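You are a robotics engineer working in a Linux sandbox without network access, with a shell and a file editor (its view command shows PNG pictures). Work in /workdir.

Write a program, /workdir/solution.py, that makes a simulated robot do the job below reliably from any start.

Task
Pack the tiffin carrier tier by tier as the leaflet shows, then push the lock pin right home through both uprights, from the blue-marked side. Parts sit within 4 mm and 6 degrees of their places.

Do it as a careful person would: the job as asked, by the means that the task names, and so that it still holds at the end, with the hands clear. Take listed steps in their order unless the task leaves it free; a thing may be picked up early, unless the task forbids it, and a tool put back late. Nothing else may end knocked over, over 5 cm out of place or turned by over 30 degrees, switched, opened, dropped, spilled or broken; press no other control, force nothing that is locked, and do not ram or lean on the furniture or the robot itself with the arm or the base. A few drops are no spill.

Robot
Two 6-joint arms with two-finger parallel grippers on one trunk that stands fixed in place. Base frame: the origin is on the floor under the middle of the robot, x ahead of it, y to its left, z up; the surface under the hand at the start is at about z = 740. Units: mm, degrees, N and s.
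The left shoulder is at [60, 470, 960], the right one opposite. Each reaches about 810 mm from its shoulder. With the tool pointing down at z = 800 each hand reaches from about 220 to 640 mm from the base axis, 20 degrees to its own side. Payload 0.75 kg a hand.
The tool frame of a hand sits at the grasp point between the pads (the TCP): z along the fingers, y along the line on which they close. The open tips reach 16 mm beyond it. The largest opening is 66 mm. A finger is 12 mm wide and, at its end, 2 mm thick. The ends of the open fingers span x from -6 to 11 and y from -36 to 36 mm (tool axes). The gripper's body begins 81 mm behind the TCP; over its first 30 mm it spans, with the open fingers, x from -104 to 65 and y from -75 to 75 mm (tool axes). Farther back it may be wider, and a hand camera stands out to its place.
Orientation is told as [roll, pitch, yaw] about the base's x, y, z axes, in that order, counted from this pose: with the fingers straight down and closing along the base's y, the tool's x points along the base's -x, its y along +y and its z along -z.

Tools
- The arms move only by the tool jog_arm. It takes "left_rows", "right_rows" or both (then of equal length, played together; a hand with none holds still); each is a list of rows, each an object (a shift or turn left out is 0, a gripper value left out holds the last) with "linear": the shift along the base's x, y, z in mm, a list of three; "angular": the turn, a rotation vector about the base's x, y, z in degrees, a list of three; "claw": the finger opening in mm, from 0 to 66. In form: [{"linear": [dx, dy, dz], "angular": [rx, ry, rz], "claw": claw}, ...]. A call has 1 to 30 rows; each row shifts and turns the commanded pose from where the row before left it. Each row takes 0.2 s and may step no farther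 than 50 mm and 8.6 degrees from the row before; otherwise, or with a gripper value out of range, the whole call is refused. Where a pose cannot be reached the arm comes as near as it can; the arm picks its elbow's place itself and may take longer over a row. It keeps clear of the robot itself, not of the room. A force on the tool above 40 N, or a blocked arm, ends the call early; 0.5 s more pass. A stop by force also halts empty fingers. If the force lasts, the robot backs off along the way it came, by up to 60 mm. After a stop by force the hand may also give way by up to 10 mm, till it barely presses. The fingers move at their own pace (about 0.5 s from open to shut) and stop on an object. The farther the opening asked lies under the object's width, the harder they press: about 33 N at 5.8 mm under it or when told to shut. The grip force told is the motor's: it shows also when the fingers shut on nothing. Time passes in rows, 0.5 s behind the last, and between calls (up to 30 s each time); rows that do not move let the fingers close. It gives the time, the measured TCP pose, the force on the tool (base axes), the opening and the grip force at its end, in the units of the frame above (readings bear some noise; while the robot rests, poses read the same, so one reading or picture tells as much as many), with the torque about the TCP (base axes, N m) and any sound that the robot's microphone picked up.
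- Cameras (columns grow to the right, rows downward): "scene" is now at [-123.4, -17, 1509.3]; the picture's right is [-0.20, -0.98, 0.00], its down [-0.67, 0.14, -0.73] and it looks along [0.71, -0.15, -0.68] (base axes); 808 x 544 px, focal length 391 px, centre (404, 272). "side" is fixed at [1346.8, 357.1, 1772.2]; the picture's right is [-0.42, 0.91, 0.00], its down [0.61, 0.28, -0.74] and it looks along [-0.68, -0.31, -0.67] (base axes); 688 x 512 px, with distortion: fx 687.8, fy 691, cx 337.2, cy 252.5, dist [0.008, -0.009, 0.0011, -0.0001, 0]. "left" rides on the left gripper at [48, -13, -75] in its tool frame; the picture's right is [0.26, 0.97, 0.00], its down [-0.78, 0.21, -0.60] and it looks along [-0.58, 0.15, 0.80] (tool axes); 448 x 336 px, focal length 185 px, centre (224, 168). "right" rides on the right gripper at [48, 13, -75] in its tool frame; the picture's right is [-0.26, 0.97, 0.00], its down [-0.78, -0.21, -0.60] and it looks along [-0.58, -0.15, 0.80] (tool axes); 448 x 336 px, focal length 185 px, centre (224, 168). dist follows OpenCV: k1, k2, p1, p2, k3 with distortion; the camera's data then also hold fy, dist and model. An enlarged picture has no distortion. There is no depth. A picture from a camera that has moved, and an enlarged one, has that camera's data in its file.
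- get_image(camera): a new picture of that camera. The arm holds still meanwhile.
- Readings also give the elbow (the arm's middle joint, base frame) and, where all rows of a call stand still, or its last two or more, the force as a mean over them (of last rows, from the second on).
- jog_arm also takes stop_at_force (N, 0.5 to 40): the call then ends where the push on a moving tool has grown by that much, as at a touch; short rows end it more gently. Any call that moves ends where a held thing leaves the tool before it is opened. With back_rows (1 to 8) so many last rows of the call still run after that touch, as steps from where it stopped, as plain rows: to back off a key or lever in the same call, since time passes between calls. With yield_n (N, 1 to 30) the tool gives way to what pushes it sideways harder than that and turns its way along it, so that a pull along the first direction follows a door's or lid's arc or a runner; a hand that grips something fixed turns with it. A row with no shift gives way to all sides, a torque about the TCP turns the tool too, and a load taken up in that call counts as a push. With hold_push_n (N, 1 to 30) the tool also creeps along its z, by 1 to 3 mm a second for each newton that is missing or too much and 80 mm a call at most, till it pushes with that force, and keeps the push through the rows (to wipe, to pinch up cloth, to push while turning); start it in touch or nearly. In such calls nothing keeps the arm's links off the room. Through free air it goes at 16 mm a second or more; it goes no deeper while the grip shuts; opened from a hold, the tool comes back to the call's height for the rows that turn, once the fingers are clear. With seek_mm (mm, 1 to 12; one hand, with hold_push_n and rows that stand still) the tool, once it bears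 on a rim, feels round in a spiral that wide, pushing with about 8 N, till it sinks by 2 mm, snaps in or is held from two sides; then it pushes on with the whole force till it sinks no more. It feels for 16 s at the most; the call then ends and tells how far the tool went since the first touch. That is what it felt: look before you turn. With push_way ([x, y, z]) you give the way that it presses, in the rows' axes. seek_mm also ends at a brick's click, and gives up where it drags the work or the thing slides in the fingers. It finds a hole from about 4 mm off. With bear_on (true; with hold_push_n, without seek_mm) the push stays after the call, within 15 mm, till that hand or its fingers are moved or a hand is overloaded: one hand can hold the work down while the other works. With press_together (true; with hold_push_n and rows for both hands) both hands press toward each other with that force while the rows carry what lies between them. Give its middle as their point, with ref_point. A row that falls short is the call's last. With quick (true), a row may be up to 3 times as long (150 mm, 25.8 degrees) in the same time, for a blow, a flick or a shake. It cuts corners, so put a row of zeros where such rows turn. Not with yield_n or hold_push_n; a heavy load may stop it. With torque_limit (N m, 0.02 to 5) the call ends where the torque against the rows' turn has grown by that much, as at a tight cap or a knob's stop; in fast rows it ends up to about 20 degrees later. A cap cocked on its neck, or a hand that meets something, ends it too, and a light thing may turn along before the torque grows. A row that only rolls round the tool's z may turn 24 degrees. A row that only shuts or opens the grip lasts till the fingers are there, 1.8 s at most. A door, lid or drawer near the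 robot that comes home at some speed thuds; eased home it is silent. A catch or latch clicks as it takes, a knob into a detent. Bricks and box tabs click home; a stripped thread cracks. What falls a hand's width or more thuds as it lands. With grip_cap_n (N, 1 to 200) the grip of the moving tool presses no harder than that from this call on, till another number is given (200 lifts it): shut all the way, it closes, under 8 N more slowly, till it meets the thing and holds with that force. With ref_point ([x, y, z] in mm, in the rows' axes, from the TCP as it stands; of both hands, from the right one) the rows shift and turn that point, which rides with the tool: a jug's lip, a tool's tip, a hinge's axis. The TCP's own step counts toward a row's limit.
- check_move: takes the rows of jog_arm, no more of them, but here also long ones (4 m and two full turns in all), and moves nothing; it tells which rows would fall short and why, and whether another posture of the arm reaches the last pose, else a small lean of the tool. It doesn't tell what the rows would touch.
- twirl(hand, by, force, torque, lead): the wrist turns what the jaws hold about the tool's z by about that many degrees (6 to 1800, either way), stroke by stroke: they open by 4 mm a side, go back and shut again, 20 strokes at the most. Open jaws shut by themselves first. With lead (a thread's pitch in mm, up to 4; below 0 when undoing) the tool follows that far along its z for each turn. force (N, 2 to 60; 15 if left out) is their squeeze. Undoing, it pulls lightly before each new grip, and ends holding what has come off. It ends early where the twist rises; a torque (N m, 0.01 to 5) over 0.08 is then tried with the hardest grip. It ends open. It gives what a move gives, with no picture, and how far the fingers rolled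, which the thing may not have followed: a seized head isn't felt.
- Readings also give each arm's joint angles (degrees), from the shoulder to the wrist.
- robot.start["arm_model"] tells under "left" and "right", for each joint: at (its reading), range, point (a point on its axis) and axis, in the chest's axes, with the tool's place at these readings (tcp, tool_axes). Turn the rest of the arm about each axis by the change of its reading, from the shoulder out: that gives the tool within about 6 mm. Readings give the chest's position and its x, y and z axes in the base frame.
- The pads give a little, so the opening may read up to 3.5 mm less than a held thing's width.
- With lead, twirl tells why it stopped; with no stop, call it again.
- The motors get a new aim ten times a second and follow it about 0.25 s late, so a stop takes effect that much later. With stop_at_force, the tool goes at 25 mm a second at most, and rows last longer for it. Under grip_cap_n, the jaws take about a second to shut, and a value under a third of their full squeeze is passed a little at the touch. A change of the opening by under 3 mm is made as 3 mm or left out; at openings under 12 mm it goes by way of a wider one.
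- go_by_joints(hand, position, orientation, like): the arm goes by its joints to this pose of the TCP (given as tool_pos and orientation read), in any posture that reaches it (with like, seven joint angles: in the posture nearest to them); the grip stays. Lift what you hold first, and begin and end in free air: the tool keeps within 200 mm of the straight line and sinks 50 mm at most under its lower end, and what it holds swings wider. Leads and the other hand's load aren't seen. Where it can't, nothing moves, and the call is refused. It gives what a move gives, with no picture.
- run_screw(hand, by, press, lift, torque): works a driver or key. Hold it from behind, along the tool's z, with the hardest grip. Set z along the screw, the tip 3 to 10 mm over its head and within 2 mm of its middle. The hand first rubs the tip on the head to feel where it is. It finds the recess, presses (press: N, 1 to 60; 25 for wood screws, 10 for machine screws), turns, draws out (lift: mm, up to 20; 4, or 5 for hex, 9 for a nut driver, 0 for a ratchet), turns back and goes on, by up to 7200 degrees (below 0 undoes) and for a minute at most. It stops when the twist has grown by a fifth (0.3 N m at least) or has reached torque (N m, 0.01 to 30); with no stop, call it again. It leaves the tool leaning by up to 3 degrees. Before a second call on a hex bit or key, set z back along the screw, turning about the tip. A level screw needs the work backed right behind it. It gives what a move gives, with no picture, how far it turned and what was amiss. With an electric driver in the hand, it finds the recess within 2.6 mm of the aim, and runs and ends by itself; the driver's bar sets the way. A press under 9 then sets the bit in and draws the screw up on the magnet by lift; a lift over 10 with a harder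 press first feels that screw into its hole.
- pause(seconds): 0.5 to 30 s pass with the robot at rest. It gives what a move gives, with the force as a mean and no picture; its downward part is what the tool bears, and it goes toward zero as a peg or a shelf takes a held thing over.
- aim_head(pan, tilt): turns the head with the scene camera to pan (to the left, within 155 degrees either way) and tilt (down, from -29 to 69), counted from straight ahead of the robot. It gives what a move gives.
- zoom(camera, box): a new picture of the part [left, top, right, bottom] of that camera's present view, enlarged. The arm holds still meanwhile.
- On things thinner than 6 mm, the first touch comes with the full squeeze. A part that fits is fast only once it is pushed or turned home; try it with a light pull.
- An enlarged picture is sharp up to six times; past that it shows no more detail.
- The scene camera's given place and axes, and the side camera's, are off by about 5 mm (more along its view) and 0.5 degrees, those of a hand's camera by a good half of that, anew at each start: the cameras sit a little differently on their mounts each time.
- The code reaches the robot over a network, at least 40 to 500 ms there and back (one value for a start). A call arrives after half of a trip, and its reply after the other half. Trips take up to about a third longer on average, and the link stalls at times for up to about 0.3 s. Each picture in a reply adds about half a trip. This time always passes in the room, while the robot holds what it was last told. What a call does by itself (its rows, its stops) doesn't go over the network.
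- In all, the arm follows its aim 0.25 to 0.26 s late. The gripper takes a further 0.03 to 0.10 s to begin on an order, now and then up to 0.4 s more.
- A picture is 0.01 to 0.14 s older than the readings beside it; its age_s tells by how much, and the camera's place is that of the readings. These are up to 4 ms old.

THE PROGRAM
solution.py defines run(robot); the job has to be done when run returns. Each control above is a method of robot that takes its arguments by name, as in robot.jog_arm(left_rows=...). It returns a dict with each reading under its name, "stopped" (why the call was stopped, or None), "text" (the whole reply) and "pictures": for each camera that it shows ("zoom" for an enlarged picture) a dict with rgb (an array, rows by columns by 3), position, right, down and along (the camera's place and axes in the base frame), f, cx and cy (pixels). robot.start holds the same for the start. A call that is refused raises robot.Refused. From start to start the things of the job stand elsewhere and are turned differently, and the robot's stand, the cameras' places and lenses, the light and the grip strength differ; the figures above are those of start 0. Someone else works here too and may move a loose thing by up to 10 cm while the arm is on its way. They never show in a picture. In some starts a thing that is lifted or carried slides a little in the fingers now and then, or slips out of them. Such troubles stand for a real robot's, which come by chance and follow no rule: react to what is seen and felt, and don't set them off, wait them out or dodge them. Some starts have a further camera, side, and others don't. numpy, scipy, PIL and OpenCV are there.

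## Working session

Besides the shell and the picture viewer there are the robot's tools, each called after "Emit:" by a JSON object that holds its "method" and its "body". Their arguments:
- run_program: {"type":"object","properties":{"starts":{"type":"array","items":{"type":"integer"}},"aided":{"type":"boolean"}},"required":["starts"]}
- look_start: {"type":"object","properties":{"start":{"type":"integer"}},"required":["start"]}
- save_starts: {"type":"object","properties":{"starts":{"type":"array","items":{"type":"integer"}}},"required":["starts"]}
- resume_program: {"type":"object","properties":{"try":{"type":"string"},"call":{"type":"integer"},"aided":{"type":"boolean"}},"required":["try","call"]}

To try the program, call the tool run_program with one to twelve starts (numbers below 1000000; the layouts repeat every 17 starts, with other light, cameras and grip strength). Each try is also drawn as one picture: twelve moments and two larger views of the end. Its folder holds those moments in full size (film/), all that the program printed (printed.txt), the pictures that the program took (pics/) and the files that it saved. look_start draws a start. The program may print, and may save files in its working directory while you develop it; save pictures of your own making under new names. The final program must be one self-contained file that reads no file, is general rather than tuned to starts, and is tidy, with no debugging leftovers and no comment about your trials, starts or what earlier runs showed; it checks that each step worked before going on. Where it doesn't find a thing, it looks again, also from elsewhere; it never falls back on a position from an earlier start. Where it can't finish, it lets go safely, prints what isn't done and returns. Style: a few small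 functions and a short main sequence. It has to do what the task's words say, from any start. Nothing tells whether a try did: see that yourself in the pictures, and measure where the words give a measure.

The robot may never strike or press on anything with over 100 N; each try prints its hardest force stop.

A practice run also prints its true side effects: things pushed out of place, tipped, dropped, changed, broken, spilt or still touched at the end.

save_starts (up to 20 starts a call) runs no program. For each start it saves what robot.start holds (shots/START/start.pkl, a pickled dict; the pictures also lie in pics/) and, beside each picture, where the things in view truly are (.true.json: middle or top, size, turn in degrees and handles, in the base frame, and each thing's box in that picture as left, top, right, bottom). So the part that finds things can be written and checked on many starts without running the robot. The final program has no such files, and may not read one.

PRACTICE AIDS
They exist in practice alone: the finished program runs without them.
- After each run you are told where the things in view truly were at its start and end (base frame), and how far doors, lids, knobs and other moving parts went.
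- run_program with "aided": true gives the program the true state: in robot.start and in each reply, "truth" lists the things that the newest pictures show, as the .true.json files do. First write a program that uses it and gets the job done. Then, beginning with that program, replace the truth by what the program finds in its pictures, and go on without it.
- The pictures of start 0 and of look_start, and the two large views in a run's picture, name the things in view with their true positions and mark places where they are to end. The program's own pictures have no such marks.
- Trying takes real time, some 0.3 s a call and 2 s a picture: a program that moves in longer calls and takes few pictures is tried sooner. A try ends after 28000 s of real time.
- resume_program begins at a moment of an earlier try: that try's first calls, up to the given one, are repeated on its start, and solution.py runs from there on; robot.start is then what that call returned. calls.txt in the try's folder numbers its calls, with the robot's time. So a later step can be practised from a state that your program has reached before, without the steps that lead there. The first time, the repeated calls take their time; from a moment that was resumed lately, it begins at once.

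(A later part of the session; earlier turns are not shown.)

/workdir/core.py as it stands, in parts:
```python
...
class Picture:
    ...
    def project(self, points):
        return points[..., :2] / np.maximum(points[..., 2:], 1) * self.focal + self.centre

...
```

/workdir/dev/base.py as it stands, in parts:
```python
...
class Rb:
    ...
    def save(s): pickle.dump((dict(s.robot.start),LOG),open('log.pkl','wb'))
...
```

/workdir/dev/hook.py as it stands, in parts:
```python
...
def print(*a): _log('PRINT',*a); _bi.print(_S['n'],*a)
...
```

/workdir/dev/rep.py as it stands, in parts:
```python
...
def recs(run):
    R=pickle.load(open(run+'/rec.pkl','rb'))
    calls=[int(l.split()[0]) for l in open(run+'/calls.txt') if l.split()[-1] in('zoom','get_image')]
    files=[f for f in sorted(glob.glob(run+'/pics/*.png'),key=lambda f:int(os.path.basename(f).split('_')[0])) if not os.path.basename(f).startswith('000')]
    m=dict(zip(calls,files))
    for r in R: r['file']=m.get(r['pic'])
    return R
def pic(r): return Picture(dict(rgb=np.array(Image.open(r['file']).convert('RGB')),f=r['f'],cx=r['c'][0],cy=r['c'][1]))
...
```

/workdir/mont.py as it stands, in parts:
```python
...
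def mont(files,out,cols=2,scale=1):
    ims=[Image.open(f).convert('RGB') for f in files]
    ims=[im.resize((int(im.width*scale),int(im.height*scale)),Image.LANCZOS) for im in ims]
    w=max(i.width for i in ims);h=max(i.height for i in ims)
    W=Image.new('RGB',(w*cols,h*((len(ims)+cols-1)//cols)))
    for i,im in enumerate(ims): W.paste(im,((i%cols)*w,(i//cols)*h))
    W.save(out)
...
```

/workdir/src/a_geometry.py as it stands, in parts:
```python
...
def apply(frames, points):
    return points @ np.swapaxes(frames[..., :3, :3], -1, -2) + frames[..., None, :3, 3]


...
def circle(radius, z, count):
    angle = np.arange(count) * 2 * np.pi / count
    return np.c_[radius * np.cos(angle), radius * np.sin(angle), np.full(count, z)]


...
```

```bash
cd /workdir && awk '$1>=535 && $1<=600' runs/017_start4/log.txt | cut -c1-200; grep -E "lid" runs/016_start0/log.txt | cut -c1-200 | tail -30
```

```text
535  942  move left 6 to [492.6 329.6 815.3] miss [-0.4 -0.8 -2.5] [ 0.1  0.3 -0.1] q [-18.  33.  91.   1.  56.  -1.] F [-0.4, -1.1, 2.8]
536  942    left/lid True sc 0.89 n 131 d [ 0.3  0.3 -0.7 -0.1  0.1  0. ] err [-7.  -5.8  3.8] h0.0 l0.6/0
537  944  move left 5 to [494.6 330.4 781.1] miss [ 1.1 -0.2 -1.4] [ 0.1  0.2 -0. ] q [-17.  37.  92.   1.  52.  -1.] F [-0.4, -0.3, 3.4]
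538  946  move left 1 to [494.  330.3 782.5] miss [ 0.7 -0.2 -0.1] [ 0.  -0.  -0.2] q [-17.  36.  92.   1.  52.  -1.] F [10.2, -1.6, -4.6]
539  947  claw 0 25.5
540  949  move left 5 to [493.8 330.7 807.1] miss [ 0.4  0.4 -0.9] [-0.2 -0.2  0.1] q [-17.  33.  92.   2.  55.  -1.] F [2.9, -0.9, -5.3]
541  949    left/lid True sc 0.85 n 111 d [ 0.3 -0.4 -0.2  0.2  0.   0. ] err [-6.3 -4.8  2.5] h0.0 l1.0/0
541  949 PLAN lid 24 ('0.0', 'left', 'lean 0', array([491.8, 331.3, 776.5]), array([299.7,  40.9, 872.5]), '-45', '0.0')
541  949 PUT lid
541  949   room -3
541  949   room 3
541  949   room 18
541  949   room 18
541  949   room 18
542  956  move left 27 to [301.3  40.4 960.5] miss [-1.   1.6  0.4] [0.1 0.2 0.5] q [-60.  29.  68.   1.  84.   2.] F [0.7, -0.6, 2.2]
543  956    left/lid True sc 0.84 n 111 d [-0.  -0.  -0.  -0.1  0.1  0. ] err [-6.1 -2.3  2.6] h0.0 l0.4/1
543  956 LINE_UP lid 58.0 2
544  956    left/frame None sc 0.00 n 0 d [ 0. -0. -0. -0.  0. -0.] err [-5.3 -3.1  0. ] h0.3 l0.0/0
544  956    left/red tier None sc 0.00 n 0 d [-0. -0.  0.  0. -0. -0.] err [-5.  -2.9 -0. ] h-0.8 l0.3/0
544  956    left/lid True sc 0.83 n 111 d [-0.  0.  0. -0. -0. -0.] err [-6.1 -2.2  3.4] h0.0 l0.4/1
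545  956    scene/frame True sc 0.73 n 166 d [ 0.   0.1  0.1  0.  -0.  -0. ] err [-5.3 -3.2  0. ] h0.3 l0.0/0
545  956    scene/red tier True sc 0.78 n 152 d [-0.1  0.1  0.1  0.   0.1 -0. ] err [-4.8 -3.  -0. ] h-0.8 l0.3/0
545  956    scene/lid True sc 0.93 n 82 d [-1.  -1.4  2.1  0.6 -0.3 -0. ] err [-7.7 -3.5  5.3] h0.0 l0.2/1
546  960  move left 1 to [303.4  39.1 961.4] miss [ 2.1 -0.1  0.6] [ 0.1  0.  -0. ] q [-60.  29.  67.   0.  84.   2.] F [-4.6, 7.4, -1.5]
547  961  move left 1 to [303.   39.7 959.9] miss [ 1.7  0.5 -0.9] [-0.1  0.  -0.2] q [-60.  29.  68.   1.  84.   2.] F [8.4, -12.5, -1.0]
548  962  move left 1 to [300.   38.7 960.6] miss [-1.3 -0.5 -0.3] [-0.2  0.1  0.3] q [-60.  29.  68.   1.  84.   2.] F [5.2, -8.9, -1.4]
549  962    left/frame None sc 0.48 n 27 d [ 0.3 -0.6 -0.3  0.1 -0.1  0.2] err [-5.1 -3.2  0. ] h0.3 l0.0/0
549  962    left/red tier None sc 0.00 n 0 d [ 0.  0.  0.  0. -0.  0.] err [-4.8 -3.  -0. ] h-0.8 l0.3/0
549  962    left/lid True sc 0.84 n 111 d [ 0.   0.  -0.1 -0.1  0.1  0. ] err [-8.  -3.1  5. ] h0.0 l0.2/1
550  962    scene/frame True sc 0.76 n 170 d [ 0.1 -0.  -0.1  0.  -0.   0. ] err [-5.2 -3.2  0. ] h0.2 l0.0/0
550  962    scene/red tier True sc 0.78 n 151 d [-0.1  0.1 -0.  -0.   0.   0. ] err [-4.8 -3.  -0. ] h-0.8 l0.3/0
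550  962    scene/lid True sc 0.94 n 80 d [-1.  -0.2  0.9  0.4 -0.1 -0. ] err [-7.7 -3.7  5.7] h0.0 l0.2/1
551  965  move left 1 to [299.2  39.1 961.5] miss [-2.2 -0.1  0.7] [ 0.3 -0.1  0.5] q [-60.  29.  68.  -0.  84.   2.] F [-4.7, 6.0, -2.2]
552  966  move left 1 to [301.2  38.9 960.9] miss [-0.2 -0.3  0.1] [-0.2  0.1 -0.4] q [-60.  29.  67.   0.  84.   1.] F [-3.4, 6.6, -1.9]
553  966    left/frame None sc 0.00 n 0 d [ 0.  0.  0.  0. -0.  0.] err [-5.1 -3.2  0. ] h0.3 l0.0/0
553  966    left/red tier None sc 0.00 n 0 d [-0.  0.  0. -0. -0. -0.] err [-4.7 -3.  -0. ] h-0.8 l0.3/0
553  966    left/lid True sc 0.84 n 111 d [ 0.1  0.  -0.  -0.1  0.   0.1] err [-7.9 -2.6  5.3] h0.0 l0.0/1
554  966    scene/frame True sc 0.76 n 171 d [-0.  -0.1 -0.1  0.   0.   0.1] err [-5.2 -3.2 -0. ] h0.3 l0.0/0
554  966    scene/red tier True sc 0.82 n 153 d [-0.1  0.1 -0.1 -0.   0.   0. ] err [-4.7 -2.9 -0.1] h-0.8 l0.3/0
554  966    scene/lid True sc 0.95 n 81 d [ 0.5 -0.3  0.6  0.1 -0.2 -0. ] err [-8.8 -3.1  5.8] h0.0 l0.1/1
554  966 LINE_UP lid 22 1.2
555  970  move left 5 to [300.3  39.3 924.9] miss [-1.3  0.1  0.5] [ 0.2 -0.3 -0. ] q [-60.  30.  73.   0.  77.   2.] F [-0.4, -1.0, 1.5]
556  970    left/frame True sc 0.73 n 61 d [-0.2 -1.   0.7  0.   0.1  0. ] err [-5.3 -3.   0. ] h0.3 l0.0/0
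556  970    left/red tier None sc 0.00 n 0 d [ 0.  0.  0.  0. -0. -0.] err [-4.9 -2.8 -0.1] h-0.7 l0.3/0
556  970    left/lid True sc 0.85 n 112 d [-0.   0.  -0.  -0.1  0.   0. ] err [-8.  -3.2  4.7] h0.0 l0.5/1
557  970    scene/frame True sc 0.78 n 155 d [ 0.1  0.2  0.  -0.  -0.  -0.1] err [-5.3 -3.1  0. ] h0.2 l0.0/0
557  970    scene/red tier True sc 0.78 n 141 d [-0.1  0.2 -0.  -0.  -0.   0.1] err [-4.8 -2.9 -0.1] h-0.8 l0.3/0
557  970    scene/lid True sc 0.95 n 72 d [-0.5 -0.3  0.4  0.3 -0.2 -0. ] err [-8.4 -3.2  5.9] h0.0 l0.4/1
558  973  move left 1 to [300.7  40.3 923.7] miss [-0.6  1.1 -1.1] [-0.1  0.1  0.2] q [-60.  30.  73.   0.  78.   2.] F [-5.9, 7.9, -3.0]
559  974  move left 1 to [300.6  39.4 924.9] miss [-0.6  0.2  0.1] [ 0.   0.1 -0.1] q [-60.  30.  72.   0.  78.   2.] F [-5.6, 10.5, -3.1]
560  974    left/frame True sc 0.76 n 59 d [ 0.2 -0.3  0.2  0.1  0.1 -0.1] err [-5.4 -3.1  0. ] h0.3 l0.0/0
560  974    left/red tier None sc 0.00 n 0 d [-0. -0.  0.  0.  0.  0.] err [-4.9 -2.9 -0.1] h-0.8 l0.3/0
560  974    left/lid True sc 0.85 n 112 d [ 0.1  0.  -0.  -0.1  0.   0. ] err [-7.2 -3.5  4.7] h0.0 l0.2/1
561  974    scene/frame True sc 0.79 n 159 d [-0.   0.2  0.1 -0.   0.  -0.1] err [-5.3 -3.2  0. ] h0.2 l0.0/0
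561  974    scene/red tier True sc 0.80 n 142 d [-0.2  0.1 -0.  -0.   0.   0.1] err [-4.7 -2.9 -0.1] h-0.8 l0.3/0
561  974    scene/lid True sc 0.95 n 73 d [-0.2 -0.   0.6  0.2 -0.2  0. ] err [-8.3 -3.5  5.1] h0.0 l0.0/1
562  979  move left 11 to [301.8  37.4 909. ] miss [ 0.5 -1.8  8.9] [ 0.  -0.7 -0.2] q [-60.  31.  74.   0.  75.   2.] F [-0.1, -1.7, 15.5]
563  979    left/frame True sc 0.74 n 67 d [-0.5 -0.4  0.6  0.1  0.1 -0.7] err [-5.3 -2.6  0. ] h-0.4 l0.0/0
563  979    left/red tier True sc 0.70 0.56 n 43 d [ 2.8  2.1  6.6  0.4 -4.9  0.7] err [-5.4 -4.   6.5] h0.2 l5.2/0
563  979    left/lid True sc 0.87 n 111 d [ 0.4  0.5  0.3  1.1 -0.9  0. ] err [-7.  -3.   4.6] h0.0 l1.7/1
564  979    scene/frame True sc 0.76 n 152 d [ 0.5  0.5  0.  -0.1 -0.   0.5] err [-5.1 -3.2  0. ] h0.1 l0.0/0
564  979    scene/red tier True sc 0.69 n 131 d [-1.6 -1.5 -3.8 -0.6  4.4 -0.5] err [-6.7 -3.7  2.6] h-0.3 l1.0/0
564  979    scene/lid True sc 0.95 n 62 d [-0.3  0.3  0.5  0.2 -0.1  0. ] err [-7.4 -3.4  4.9] h0.0 l1.8/1
564  979 SEATED lid False [ 1.6 -1.5  6.3  0.9 -1.6  0.5] TRUE [([305.0, 44.0, 829.0], -120.0, 0, [740.0, 919.0]), ([307.0, 42.0, 887.0], -134.0, 1, [873.0, 901.0])]
565  983  move left 3 to [301.4  37.6 918.5] miss [ 0.8  0.7 -1.2] [0.  0.  0.1] q [-60.  31.  73.   0.  76.   2.] F [1.4, -0.6, -6.9]
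565  983 LINE_UP lid 22 1.2
566  984  move left 1 to [301.3  38.1 924.1] miss [-0.2 -0.8 -0.1] [ 0.  -0.   0.1] q [-59.  31.  71.  -1.  79.   3.] F [-5.7, 10.4, -3.1]
567  984    left/frame True sc 0.71 n 61 d [ 0.5 -0.4 -0.   0.1  0.1 -0. ] err [-5.4 -3.5  0. ] h0.2 l0.0/0
567  984    left/red tier None sc 0.00 n 0 d [-0.  0.  0. -0.  0. -0.] err [-6.9 -2.8  2.7] h-0.2 l0.9/0
567  984    left/lid True sc 0.85 n 112 d [-0.  -0.1 -0.1 -0.1  0.3  0.1] err [-7.2 -3.   5. ] h0.0 l0.3/1
568  984    scene/frame True sc 0.78 n 160 d [-0.3  0.1  0.1 -0.  -0.   0. ] err [-5.2 -3.3  0.1] h0.2 l0.0/0
568  984    scene/red tier True sc 0.78 n 141 d [ 0.1  0.1 -0.6 -0.2  0.3  0.1] err [-6.7 -2.8  2.3] h-0.1 l0.8/0
568  984    scene/lid True sc 0.94 n 79 d [-0.5 -0.1  0.8  0.4 -0.2 -0.1] err [-7.3 -2.9  5.4] h0.0 l0.2/1
569  988  move left 10 to [301.5  37.9 907.7] miss [ 0.1 -0.9  8. ] [ 0.  -0.5  0.2] q [-59.  32.  74.  -1.  75.   3.] F [-1.1, -0.1, 10.2]
570  988    left/frame True sc 0.75 n 65 d [-0.1 -0.2  0.3  0.1  0.  -0.7] err [-5.4 -3.1  0.1] h-0.4 l0.0/0
570  988    left/red tier True sc 0.72 n 48 d [ 0.6  1.2  1.8  0.2 -0.1  1.2] err [-6.4 -3.3  2.9] h0.3 l0.8/0
570  988    left/lid True sc 0.87 n 112 d [ 0.1  0.2  0.1  0.5 -0.2  0.3] err [-7.5 -3.6  3.6] h0.0 l0.7/0
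571  988    scene/frame True sc 0.78 n 154 d [-0.4 -0.4 -0.  -0.1  0.  -0.4] err [-5.  -3.4  0.1] h0.2 l0.0/0
571  988    scene/red tier True sc 0.69 n 137 d [ 0.4 -0.3  0.  -0.3  0.2 -0. ] err [-6.8 -3.1  2.9] h-0.0 l0.8/0
571  988    scene/lid True sc 0.93 n 66 d [-0.   0.1  0.8  0.3 -0.2  0. ] err [-7.6 -3.4  4.3] h0.0 l0.8/0
571  988 SEATED lid False [ 0.4 -1.   4.7  0.6 -0.6 -0.1] TRUE [([305.0, 44.0, 829.0], -120.0, 0, [740.0, 919.0]), ([307.0, 43.0, 886.0], -135.0, 0, [873.0, 899.0])]
572  992  move left 3 to [302.1  37.6 917.7] miss [ 1.5 -0.1  0.1] [ 0.1 -0.1 -0.3] q [-59.  31.  73.  -1.  77.   3.] F [3.5, -6.0, -4.7]
572  992 LINE_UP lid 22 1.2
573  993  move left 1 to [302.1  38.6 921.8] miss [ 0.6 -0.1 -2.2] [-0.3 -0.2 -0.2] q [-59.  31.  72.  -2.  78.   3.] F [-0.7, -1.1, -5.6]
574  993    left/frame True sc 0.73 n 61 d [ 0.1 -0.4 -0.1  0.1  0.1  0.1] err [-5.3 -3.4  0.1] h0.4 l0.0/0
574  993    left/red tier None sc 0.00 n 0 d [ 0.  0. -0. -0.  0. -0.] err [-7.1 -3.1  3. ] h0.1 l0.8/0
574  993    left/lid True sc 0.86 n 111 d [-0.  -0.1 -0.2 -0.  -0.  -0.1] err [-7.5 -2.5  4.6] h0.0 l0.4/0
575  993    scene/frame True sc 0.79 n 159 d [-0.2  0.1  0.1 -0.1 -0.  -0.2] err [-5.2 -3.4  0.1] h0.2 l0.0/0
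575  993    scene/red tier True sc 0.80 n 142 d [-0.   0.2 -0.5 -0.   0.1  0. ] err [-6.9 -3.   2.8] h-0.0 l0.8/0
575  993    scene/lid True sc 0.92 n 75 d [ 0.1 -0.2  1.1  0.4 -0.2 -0.1] err [-7.5 -2.7  3.2] h0.0 l0.6/1
576  998  move left 10 to [301.1  39.1 907.1] miss [-0.4  0.2  7.7] [-0.  -0.2  0.1] q [-59.  32.  74.  -2.  75.   3.] F [-2.2, 1.5, 10.5]
577  998    left/frame True sc 0.76 n 64 d [-0.5 -0.2  0.3  0.1  0.1 -0.7] err [-5.2 -3.   0.1] h-0.4 l0.0/0
577  998    left/red tier True sc 0.70 n 50 d [-0.2  0.1  1.7  0.2 -0.1  0.4] err [-6.9 -2.6  3.4] h-0.4 l0.8/0
577  998    left/lid True sc 0.88 n 112 d [ 0.1  0.2 -0.1  0.4 -0.4  0.2] err [-7.1 -3.3  3.7] h0.0 l0.6/0
578  998    scene/frame True sc 0.79 n 152 d [ 0.4  0.3  0.  -0.1 -0.   0.3] err [-5.  -3.3  0.1] h0.1 l0.0/0
578  998    scene/red tier True sc 0.65 n 150 d [ 0.3  0.1  0.3  0.9 -0.2  0.1] err [-7.  -3.   3.4] h-0.1 l0.7/0
578  998    scene/lid True sc 0.93 n 71 d [-0.3  0.2  0.8  0.4 -0.2  0. ] err [-7.3 -3.3  4.1] h0.0 l0.9/0
578  998 LET_GO lid frame
579 1002  claw 33 32.5
580 1004  move left 6 to [301.5  38.9 928. ] miss [-0.1 -0.6  1.9] [ 0.  -0.  -0.4] q [-59.  31.  71.  -2.  79.   3.] F [0.1, -1.0, -4.8]
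581 1006  claw 46 45.5
582 1008  move left 6 to [304.   42.5 985.8] miss [-0.2  2.5  0.9] [ 0.  -0.1  0. ] q [-58.  28.  64.  -2.  88.   3.] F [0.2, -2.1, -4.0]
583 1008    left/frame True sc 0.64 n 83 d [ 0.1  0.6 -0.6  0.   0.1  0.2] err [-5.  -3.8  0.1] h0.4 l0.0/0
583 1008    left/red tier True sc 0.59 0.59 n 139 d [-1.2  0.4  1.5  0.1 -0.   0. ] err [-6.6 -3.   3.7] h0.2 l0.7/0
583 1008    left/lid True sc 0.88 n 153 d [ 0.2 -0.4 -0.  -0.5  0.3  0. ] err [-6.4 -3.5  3.9] h0.0 l0.3/0
584 1008    scene/frame True sc 0.79 n 209 d [ 0.1 -0.3 -0.1 -0.  -0.  -0.2] err [-5.  -3.4  0.1] h0.3 l0.0/0
584 1008    scene/red tier True sc 0.62 n 178 d [ 0.1 -0.2  0.7  0.8  0.2  0.1] err [-7.2 -2.9  3.9] h0.1 l0.6/0
584 1008    scene/lid True sc 0.87 n 154 d [-0.6 -0.4  0.9  0.8 -0.4 -0. ] err [-7.4 -3.4  4.6] h0.0 l0.8/0
584 1008 SEATED lid False [-0.7 -0.8  5.   0.6 -0.5  0.2] TRUE [([305.0, 44.0, 829.0], -120.0, 0, [740.0, 919.0]), ([306.0, 44.0, 886.0], -134.0, 0, [873.0, 899.0])]
584 1008 PRINT Looking again: the lid is not seated
584 1008 REGROUP
584 1008 PARK
584 1008   room 229
586 1020  move left 42 to [ 206.2  601.1 1092.6] miss [-3.2 -1.   3.1] [-0.1 -0.4  0.4] q [ 42. -36. 116.   0.  90.   4.] F [5.5, 1.8, 4.6]
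586 1020 PARK
587 1020    scene/frame True sc 0.80 n 210 d [ 0.   0.2 -0.1 -0.  -0.  -0. ] err [-5.1 -3.4  0.1] h0.3 l0.0/0
588 1020    scene/lid True sc 0.88 n 161 d [-0.9 -1.   2.1  0.1  0.1  0. ] err [-8.6 -3.4  6.6] h0.0 l0.8/0
589 1020    scene/lock pin True sc 0.76 n 143 d [-0.1 -0.1 -0.2  4.4  0.2 -0.1] err [-3.5 -4.1 -3.2] h-2.4 l3.9/90
590 1020 PLAN lid 24 ('0.0', 'left', 'lean 0', array([297.6,  40.6, 879.6]), array([300.1,  40.7, 872.6]), '-45', '0.0')
590 1020 PICK lid
590 1020 PARK
590 1020   room 47
592 1035  move left 44 to [298.2  34.9 980.5] miss [ 0.5 -3.4 -3.9] [-0.1 -0.1 -0.4] q [-61.  29.  64.   2.  87.  -0.] F [-4.9, 10.5, -1.9]
593 1036  claw 42 41.5
594 1036    left/lid True sc 0.86 n 126 d [ 2.1  2.2 -2.8 -0.5  0.3 -0.1] err [-7.7 -3.3  5.4] h0.0 l0.5/0
595 1039  move left 5 to [297.9  35.3 941.5] miss [-1.5 -3.2 -1.6] [-0.   0.1  0.1] q [-61.  30.  70.   1.  81.   1.] F [-0.6, -1.7, 2.6]
596 1040  move left 1 to [299.3  38.  940.7] miss [ 0.2 -0.4 -2.6] [0.2 0.5 0.2] q [-60.  30.  70.   1.  81.   1.] F [3.5, -7.2, -1.9]
597 1040    left/lid True sc 0.89 n 132 d [ 0.1  0.1 -0.7 -0.2 -0.1  0. ] err [-7.7 -3.3  5.2] h0.0 l0.4/0
598 1042  move left 5 to [298.9  38.8 909.4] miss [-0.8  0.2  1.5] [ 0.1 -0.2 -0.2] q [-60.  31.  75.   1.  74.   1.] F [0.8, -1.6, 3.0]
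599 1044  claw 0 25.5
600 1047  move left 11 to [300.8  41.  960.1] miss [ 1.5  2.  -1.7] [ 0.2  0.3 -0.4] q [-60.  29.  69.   1.  83.   1.] F [1.5, -0.8, -5.4]
633 1312 PICK lid
637 1330    right/lid True sc 0.70 n 155 d [ 3.3  1.1 -3.2 -1.1  1.2 -0.2] err [-4.9  1.3  3.6] h0.0 l2.3/2
639 1333    right/lid True sc 0.69 n 144 d [ 0.2 -0.  -0.4  0.   0.7 -0. ] err [-4.7  1.2  3.5] h0.0 l1.9/2
643 1341    right/lid True sc 0.76 n 123 d [ 1.   0.2 -1.2  0.9  0.6 -0. ] err [-3.3  0.9  3.2] h0.0 l0.9/1
643 1341 PLAN lid 24 ('0.1', 'right', 'lean 1', array([357.8, -45.3, 926.2]), array([357.5, -41.7, 875.7]), '62', '0.0')
643 1341 PUT lid
645 1346    right/lid True sc 0.75 n 123 d [-0.   0.1  0.   0.1 -0.1 -0. ] err [-2.9  0.4  1.8] h0.0 l0.5/1
645 1346 LINE_UP lid 55.0 2
648 1350    right/lid True sc 0.76 n 123 d [ 0.  0. -0. -0. -0. -0.] err [-2.7  0.4  2.2] h0.0 l0.4/1
649 1350    scene/lid True sc 0.89 n 82 d [ 0.   2.5  1.9 -1.1 -0.8 -0. ] err [-5.   1.5  4.1] h0.0 l0.9/1
651 1353    right/lid True sc 0.75 n 124 d [-0.  -0.  -0.   0.2  0.2  0.1] err [-5.1  1.3  4.2] h0.0 l0.5/1
652 1353    scene/lid True sc 0.89 n 84 d [-0.3  0.4  0.8 -0.5 -0.3 -0. ] err [-5.6  1.3  4.9] h0.0 l0.5/1
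654 1356    right/lid True sc 0.76 n 122 d [-0.  -0.  -0.   0.1  0.1 -0.1] err [-5.7  1.3  4.9] h0.0 l0.3/1
655 1356    scene/lid True sc 0.90 n 85 d [-0.1  0.4  0.5 -0.3 -0.2 -0. ] err [-6.1  1.4  5.2] h0.0 l0.1/1
655 1356 LINE_UP lid 22 1.2
660 1364    right/lid True sc 0.77 n 124 d [ 0.  -0.1 -0.   0.2  0.2  0. ] err [-5.8  1.2  4.7] h0.0 l0.6/1
661 1364    scene/lid True sc 0.92 n 81 d [ 0.1  0.5  0.9 -0.4 -0.3 -0.1] err [-6.3  1.4  4.5] h0.0 l0.7/1
664 1369    right/lid True sc 0.77 n 124 d [-0.  -0.  -0.   0.2  0.1  0. ] err [-6.3  2.1  5.1] h0.0 l0.5/1
665 1369    scene/lid True sc 0.92 n 81 d [-0.3  0.3  0.3 -0.2 -0.1 -0. ] err [-6.6  2.   5.4] h0.0 l0.3/1
668 1374    right/lid True sc 0.78 n 124 d [ 0.  -0.  -0.   0.2  0.1  0. ] err [-6.1  1.5  5. ] h0.0 l0.3/1
669 1374    scene/lid True sc 0.92 n 79 d [-0.3  0.3  0.1 -0.2 -0.2 -0. ] err [-6.5  1.4  6.1] h0.0 l0.2/1
671 1377    right/lid True sc 0.77 n 124 d [ 0.  -0.  -0.   0.1  0.1  0. ] err [-6.3  2.2  5.2] h0.0 l0.7/1
672 1377    scene/lid True sc 0.92 n 80 d [-0.1 -0.   0.3 -0.2 -0.1 -0. ] err [-6.3  1.1  5.5] h0.0 l0.5/1
674 1382    right/lid True sc 0.79 n 124 d [ 0.  -0.1 -0.1  0.2  0.3 -0. ] err [-5.8  1.4  4.8] h0.0 l0.3/1
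675 1382    scene/lid True sc 0.94 n 77 d [ 0.1  0.3  0.2 -0.3 -0.3  0. ] err [-6.1  1.5  5. ] h0.0 l0.1/1
675 1382 SEATED lid True [-0.8  2.9  3.3 -0.2 -0.1  0.1] TRUE [([359.0, -42.0, 829.0], -104.0, 0, [740.0, 919.0]), ([361.0, -43.0, 887.0], -109.0, 1, [873.0, 900.0])]
675 1382 LET_GO lid frame
680 1393    right/lid True sc 0.72 n 158 d [-3.5 -3.5 -0.4 -0.3  1.1 -0.1] err [-4.5  1.   4.8] h0.0 l1.0/0
681 1393    scene/lid True sc 0.71 n 162 d [ 0.4  2.1 -0.3 -0.8 -0.9 -0. ] err [-5.1  1.1  4.1] h0.0 l1.0/0
681 1393 SEATED lid True [-1.   0.5  1.3 -1.3  0.1  0.2] TRUE [([359.0, -42.0, 829.0], -104.0, 0, [740.0, 919.0]), ([361.0, -43.0, 886.0], -109.0, 0, [873.0, 899.0])]
```

```bash
cd /workdir && cat dev/shapefit.py dev/rep.py mont.py; ls runs/017_start4/pics | sed -n '1,5p;$p'; python3 mont.py /tmp/a.png 2 1 runs/017_start4/o0588.jpg runs/017_start4/o0554.jpg runs/017_start4/o0583.jpg runs/017_start4/o0594.jpg
```

```text
from rep import *
import random
def lid(p):
    s=Shape(); s.ring(60,p['lo'],72); s.ring(p['rt'],p['hi'],72); s.drum((54,0),(60,p['lo']),(p['rt'],p['hi']))
    return knob(s,p,26,p['hi2'])
def knob(s,p,top,foot):
    for r,z in((p['k']-p['c'],top),(p['k'],top-p['c2']),(p['kf'],foot)): s.ring(r,z,24)
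    s.line((0,0,foot),(0,0,top-p['c2']),5,radius=(p['k']+p['kf'])/2); s.drum((p['kf'],foot-1),(p['k'],top-p['c2']),(p['k']-p['c'],top)); return s.finish()
def pot(p):
    s=Shape()
    for r,z,n in((p['rt'],p['hi'],48),(21,p['lo'],32),(p['rb'],p['ft'],16)): s.ring(r,z,n)
    s.line((0,0,5),(0,0,17),4,radius=p['rb']); s.drum((p['rb'],p['ft']),(p['rb'],19)); s.drum((21,p['lo']),(p['rt'],p['hi']))
    return knob(s,p,34,p['hi'])
def box(p):
    s=Shape(); a=np.linspace(p['a'],180-p['a'],13)*np.pi/180; o=np.c_[55*np.cos(a),p['ry']*np.sin(a)-p['ky']]
    for z,sh in((p['hi'],4),(p['lo'],2),(p['ft'],1)):
        for i in range(13): s.line((*o[i-1],z),(*o[i],z),sh if i else 8*sh)
    s.blocks.append([(*c,z) for c in o for z in(p['ft'],p['hi'])]); return knob(s,p,34,p['hi'])
def tier(p,div):
    s=Shape()
    for r,z,n in((60,48,72),(p['ri'],48,72),(60,p['ft'],48),(p['rf'],p['fl'],48)): s.ring(r,z,n)
    s.line((0,0,5),(0,0,48),8,radius=60); s.drum((58,0),(58,p['fl'])); s.wall(58,60,(p['ft'],48))
    for a in div:
        for y in(p['dw'],-p['dw']): s.line(*apply(pose(rz=a),np.array([(-56,y,p['dh']),(56,y,p['dh'])])),20)
        s.blocks.append(apply(pose(rz=a),np.array(list(product((-57,57),(-p['dw'],p['dw']),(0,p['dh']))))))
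    for e,d in product((1,-1),(1,-1)):
        for y in(d*p['y0'],d*p['y1']):
            s.line((e*60,y,p['z1']),(e*76,y,p['z1']),5); s.line((e*60,y,p['z0']),(e*76,y,p['z0']),3); s.line((e*p['x1'],y,p['z0']),(e*p['x1'],y,p['z1']),3)
        s.cuboid((e*59,e*p['x1']),(d*p['y0'],d*p['y1']),(p['z0'],p['z1']))
    return s.finish()
def frame(p):
    s=Shape()
    for r,z in((64,p['h']),(64,0),(p['r1'],p['h2']),(p['ri'],p['h2']),(p['rf'],p['fl'])): s.ring(r,z,48)
    s.drum((64,0),(64,p['h'])); s.wall(p['ri'],p['r1'],(3,p['h2']))
    for e,d in product((1,-1),(1,-1)):
        fs=(e*p['x0'],e*p['x1']); o=((d*p['w'],0),(d*p['w'],p['sh']),(d*p['wt'],179),(0,179))
        for x in fs:
            s.line((x,d*p['w'],10),(x,d*p['w'],171),28); s.line((x,*o[1]),(x,*o[2]),4); s.line((x,*o[2]),(x,*o[3]),2)
            s.line((x,d*p['hw'],p['hz']-4.5),(x,d*p['hw'],p['hz']+4.5),4); s.line((x,-4.5,p['hz']+d*p['hh']),(x,4.5,p['hz']+d*p['hh']),4)
        s.blocks.append([(x,y,z) for x in fs for y,z in o+((-d,0),)])
    return s.finish()
def pin(p):
    s=Shape(); s.line((0,0,13),(0,0,163),40,radius=p['r']); s.line((0,0,-10),(0,0,10),10,radius=12)
    for r,z,n in((p['re'],-13,24),(p['rn'],p['hn'],24),(p['rt'],169,8)): s.ring(r,z,n)
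    s.drum((p['re'],-13),(12,-10),(12,p['hn']-3),(p['rn'],p['hn'])); s.drum((p['r'],13),(p['r'],163),(p['rt'],169)); return s.finish(pose(ry=90))
K=dict(k=7.1,kf=7.1,c=1.3,c2=1.3)
M={'lid':(('lid',),lambda p,r:lid(p),dict(lo=5,hi=7,rt=58.5,hi2=7.3,k=13,kf=11.5,c=1.4,c2=3),('lo',)),
 'pot':(('chutney pot',),lambda p,r:pot(p),dict(rt=21,hi=21.2,lo=18.5,rb=20.1,ft=4,**K),()),
 'box':(('rice box','curry box'),lambda p,r:box(p),dict(a=2.8,ry=55,ky=25.7,hi=21.3,lo=18.3,ft=4,**K),()),
 'tier':(('red tier','yellow tier'),lambda p,r:tier(p,[0,90] if 'yel' in r['kind'] else [0]),dict(ri=58,ft=5,rf=57,fl=5.8,dw=.8,dh=20,y0=10.2,y1=13.8,z0=26,z1=38,x1=76),()),
 'frame':(('frame',),lambda p,r:frame(p),dict(r1=61.5,h=4,h2=float(os.environ.get('H',8)),ri=58,rf=57,fl=4,x0=67.5,x1=70.5,w=9,sh=171,wt=4.2,hw=4.25,hh=4.3,hz=163.8),()),
 'pin':(('lock pin',),lambda p,r:pin(p),dict(r=3,re=9,rn=9,hn=13,rt=1.5),())}
def shown(p,s,T,bl):
    s2=s; P=s.edges(position(inv(T))); V,_=visible(p,s,T,bl+[(s,T)]); return np.flatnonzero((abs(P[:,None]-V[None]).sum(2)<1e-6).any(1))
name=sys.argv[1]; kinds,fn,par,fixed=M[name]; random.seed(1)
R=[r for run in sys.argv[2:] for r in recs('/workdir/runs/'+run) if r['kind'] in kinds and r['ok'] and r['score']>.6]
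A=[r for r in R if r['tag'].startswith(('left','right'))]; B=[r for r in R if not r['tag'].startswith(('left','right'))]
R=random.sample(A,min(20,len(A)))+random.sample(B,min(24,len(B))); P=[pic(r) for r in R]
keys=[k for k in par if k not in fixed]; p0=dict(par)
for it in range(7):
    H=np.eye(len(keys))*2.; g=np.array([2.*(p0[k]-par[k]) for k in keys]); sc=[]; cache={}
    for r,p in zip(R,P):
        if r['kind'] not in cache: cache[r['kind']]=[fn(par,r)]+[fn({**par,k:par[k]+.02},r) for k in keys]
        S=cache[r['kind']]; s=S[0]; T=r['pose']; i=shown(p,s,T,blockers(r)); eye=position(inv(T))
        if len(i)<30: continue
        f=refine(p,s.edges(eye)[i],s.tangents[i],T,T,np.diag([5,5,5,3,3,3.])**2); T=r['pose']=f.pose; sc.append(f.score); eye=position(inv(T))
        X=s.edges(eye)[i]; u,n=p.across(T,X,s.tangents[i]); o,w=p.nearest_edges(u,n,2.5 if it<3 else 1.5); w=w/(.25+(.15*p.focal/apply(T,X)[:,2])**2)*.2
        Jp=((p.project(apply(T@poses(.01*np.eye(6)),X))-u)*n).sum(2)/.01
        Js=np.array([((p.project(apply(T,t.edges(eye)[i]))-u)*n).sum(1)/.02 for t in S[1:]])
        Hp=inv(Jp*w@Jp.T+np.eye(6)*.04); C=Js*w@Jp.T
        H+=Js*w@Js.T-C@Hp@C.T; g+=Js*w@o-C@Hp@(Jp*w@o)
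    d=solve(H,g)*1.5
    for k,x in zip(keys,d): par[k]+=np.clip(x,-.6,.6)
    if it in(0,6): print(name,len(R),'%.3f'%np.mean(sc),' '.join('%s=%.2f'%kv for kv in par.items()))
import sys,pickle,glob,json,os; sys.path.insert(0,'/workdir')
from core import *
import core
from PIL import Image
np.set_printoptions(precision=1,suppress=True,linewidth=200)
KN={k.name:k for k in KINDS}
def recs(run):
    R=pickle.load(open(run+'/rec.pkl','rb'))
    calls=[int(l.split()[0]) for l in open(run+'/calls.txt') if l.split()[-1] in('zoom','get_image')]
    files=[f for f in sorted(glob.glob(run+'/pics/*.png'),key=lambda f:int(os.path.basename(f).split('_')[0])) if not os.path.basename(f).startswith('000')]
    m=dict(zip(calls,files))
    for r in R: r['file']=m.get(r['pic'])
    return R
def pic(r): return Picture(dict(rgb=np.array(Image.open(r['file']).convert('RGB')),f=r['f'],cx=r['c'][0],cy=r['c'][1]))
def blockers(r): return [(KN[n].shape if isinstance(n,str) else hand_shape(*n),T) for n,T in r['blockers']]
import sys
from PIL import Image
def mont(files,out,cols=2,scale=1):
    ims=[Image.open(f).convert('RGB') for f in files]
    ims=[im.resize((int(im.width*scale),int(im.height*scale)),Image.LANCZOS) for im in ims]
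    w=max(i.width for i in ims);h=max(i.height for i in ims)
    W=Image.new('RGB',(w*cols,h*((len(ims)+cols-1)//cols)))
    for i,im in enumerate(ims): W.paste(im,((i%cols)*w,(i//cols)*h))
    W.save(out)
if __name__=='__main__':
    mont(sys.argv[4:],sys.argv[1],int(sys.argv[2]),float(sys.argv[3]))
000_left.json
000_left.png
000_right.json
000_right.png
000_scene.json
841_scene.png
```

View /tmp/a.png

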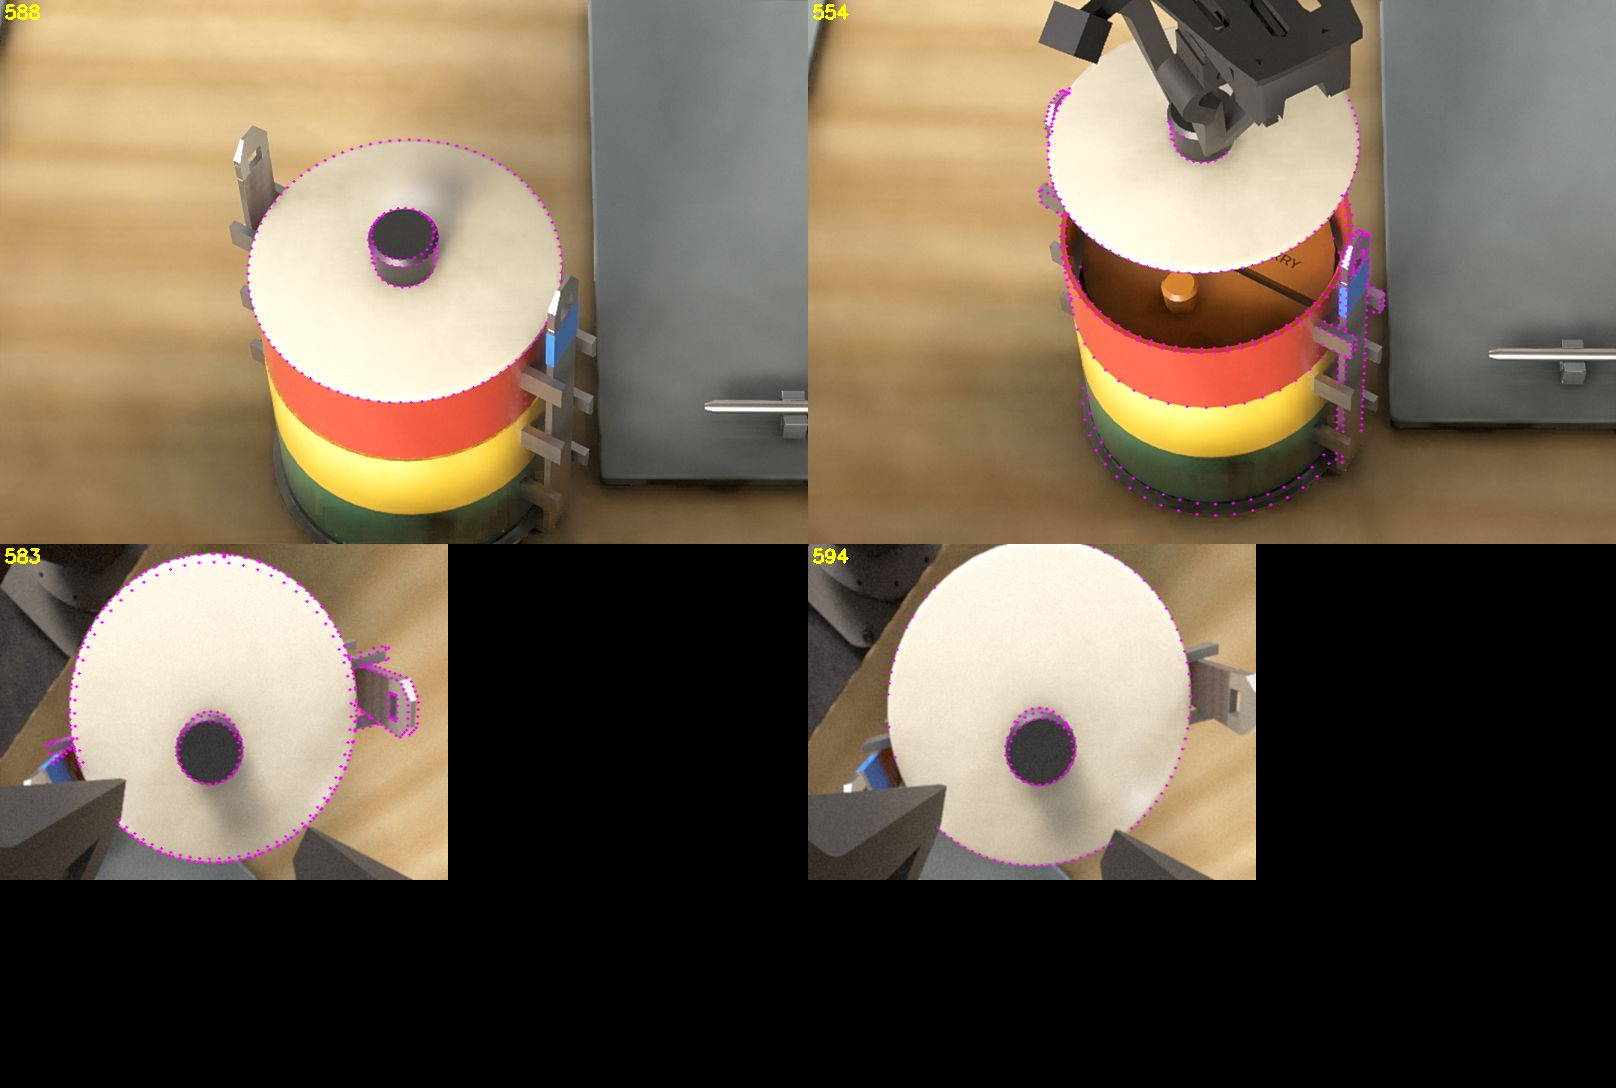

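```bash
cd /workdir/dev && cat > /tmp/c.py <<'E'
import sys; sys.path.insert(0,'/workdir/dev')
from rep import *
from mont import mont
out=[]
for run,n in(('017_start4',588),('017_start5',None),('017_start8',None),('017_start9',None)):
    R=[r for r in recs('/workdir/runs/'+run) if r['kind']=='lid' and r['tag'].startswith('scene') and r['ok']]
    r=R[-1] if n is None else [r for r in R if r['pic']==n][0]
    p=pic(r); im=Image.open(r['file']).convert('RGB'); u=p.project(apply(r['pose'],circle(60,5,72)))
    for i in(u[:,0].argmin(),u[:,1].argmax(),u[:,0].argmax(),u[:,1].argmin()):
        x,y=u[i]; f='/tmp/c%d.png'%len(out); im.crop((int(x-25),int(y-25),int(x+25),int(y+25))).resize((300,300),Image.BICUBIC).save(f); out.append(f)
    print(run,r['pic'],r['f']/r['pose'][2,3])
mont(out,'/tmp/a.png',4)
E
python3 /tmp/c.py
```

```text
017_start4 588 2.593926707908198
017_start5 740 2.5621882572344603
017_start8 737 2.6946642600782
017_start9 658 2.5504795588206592
```

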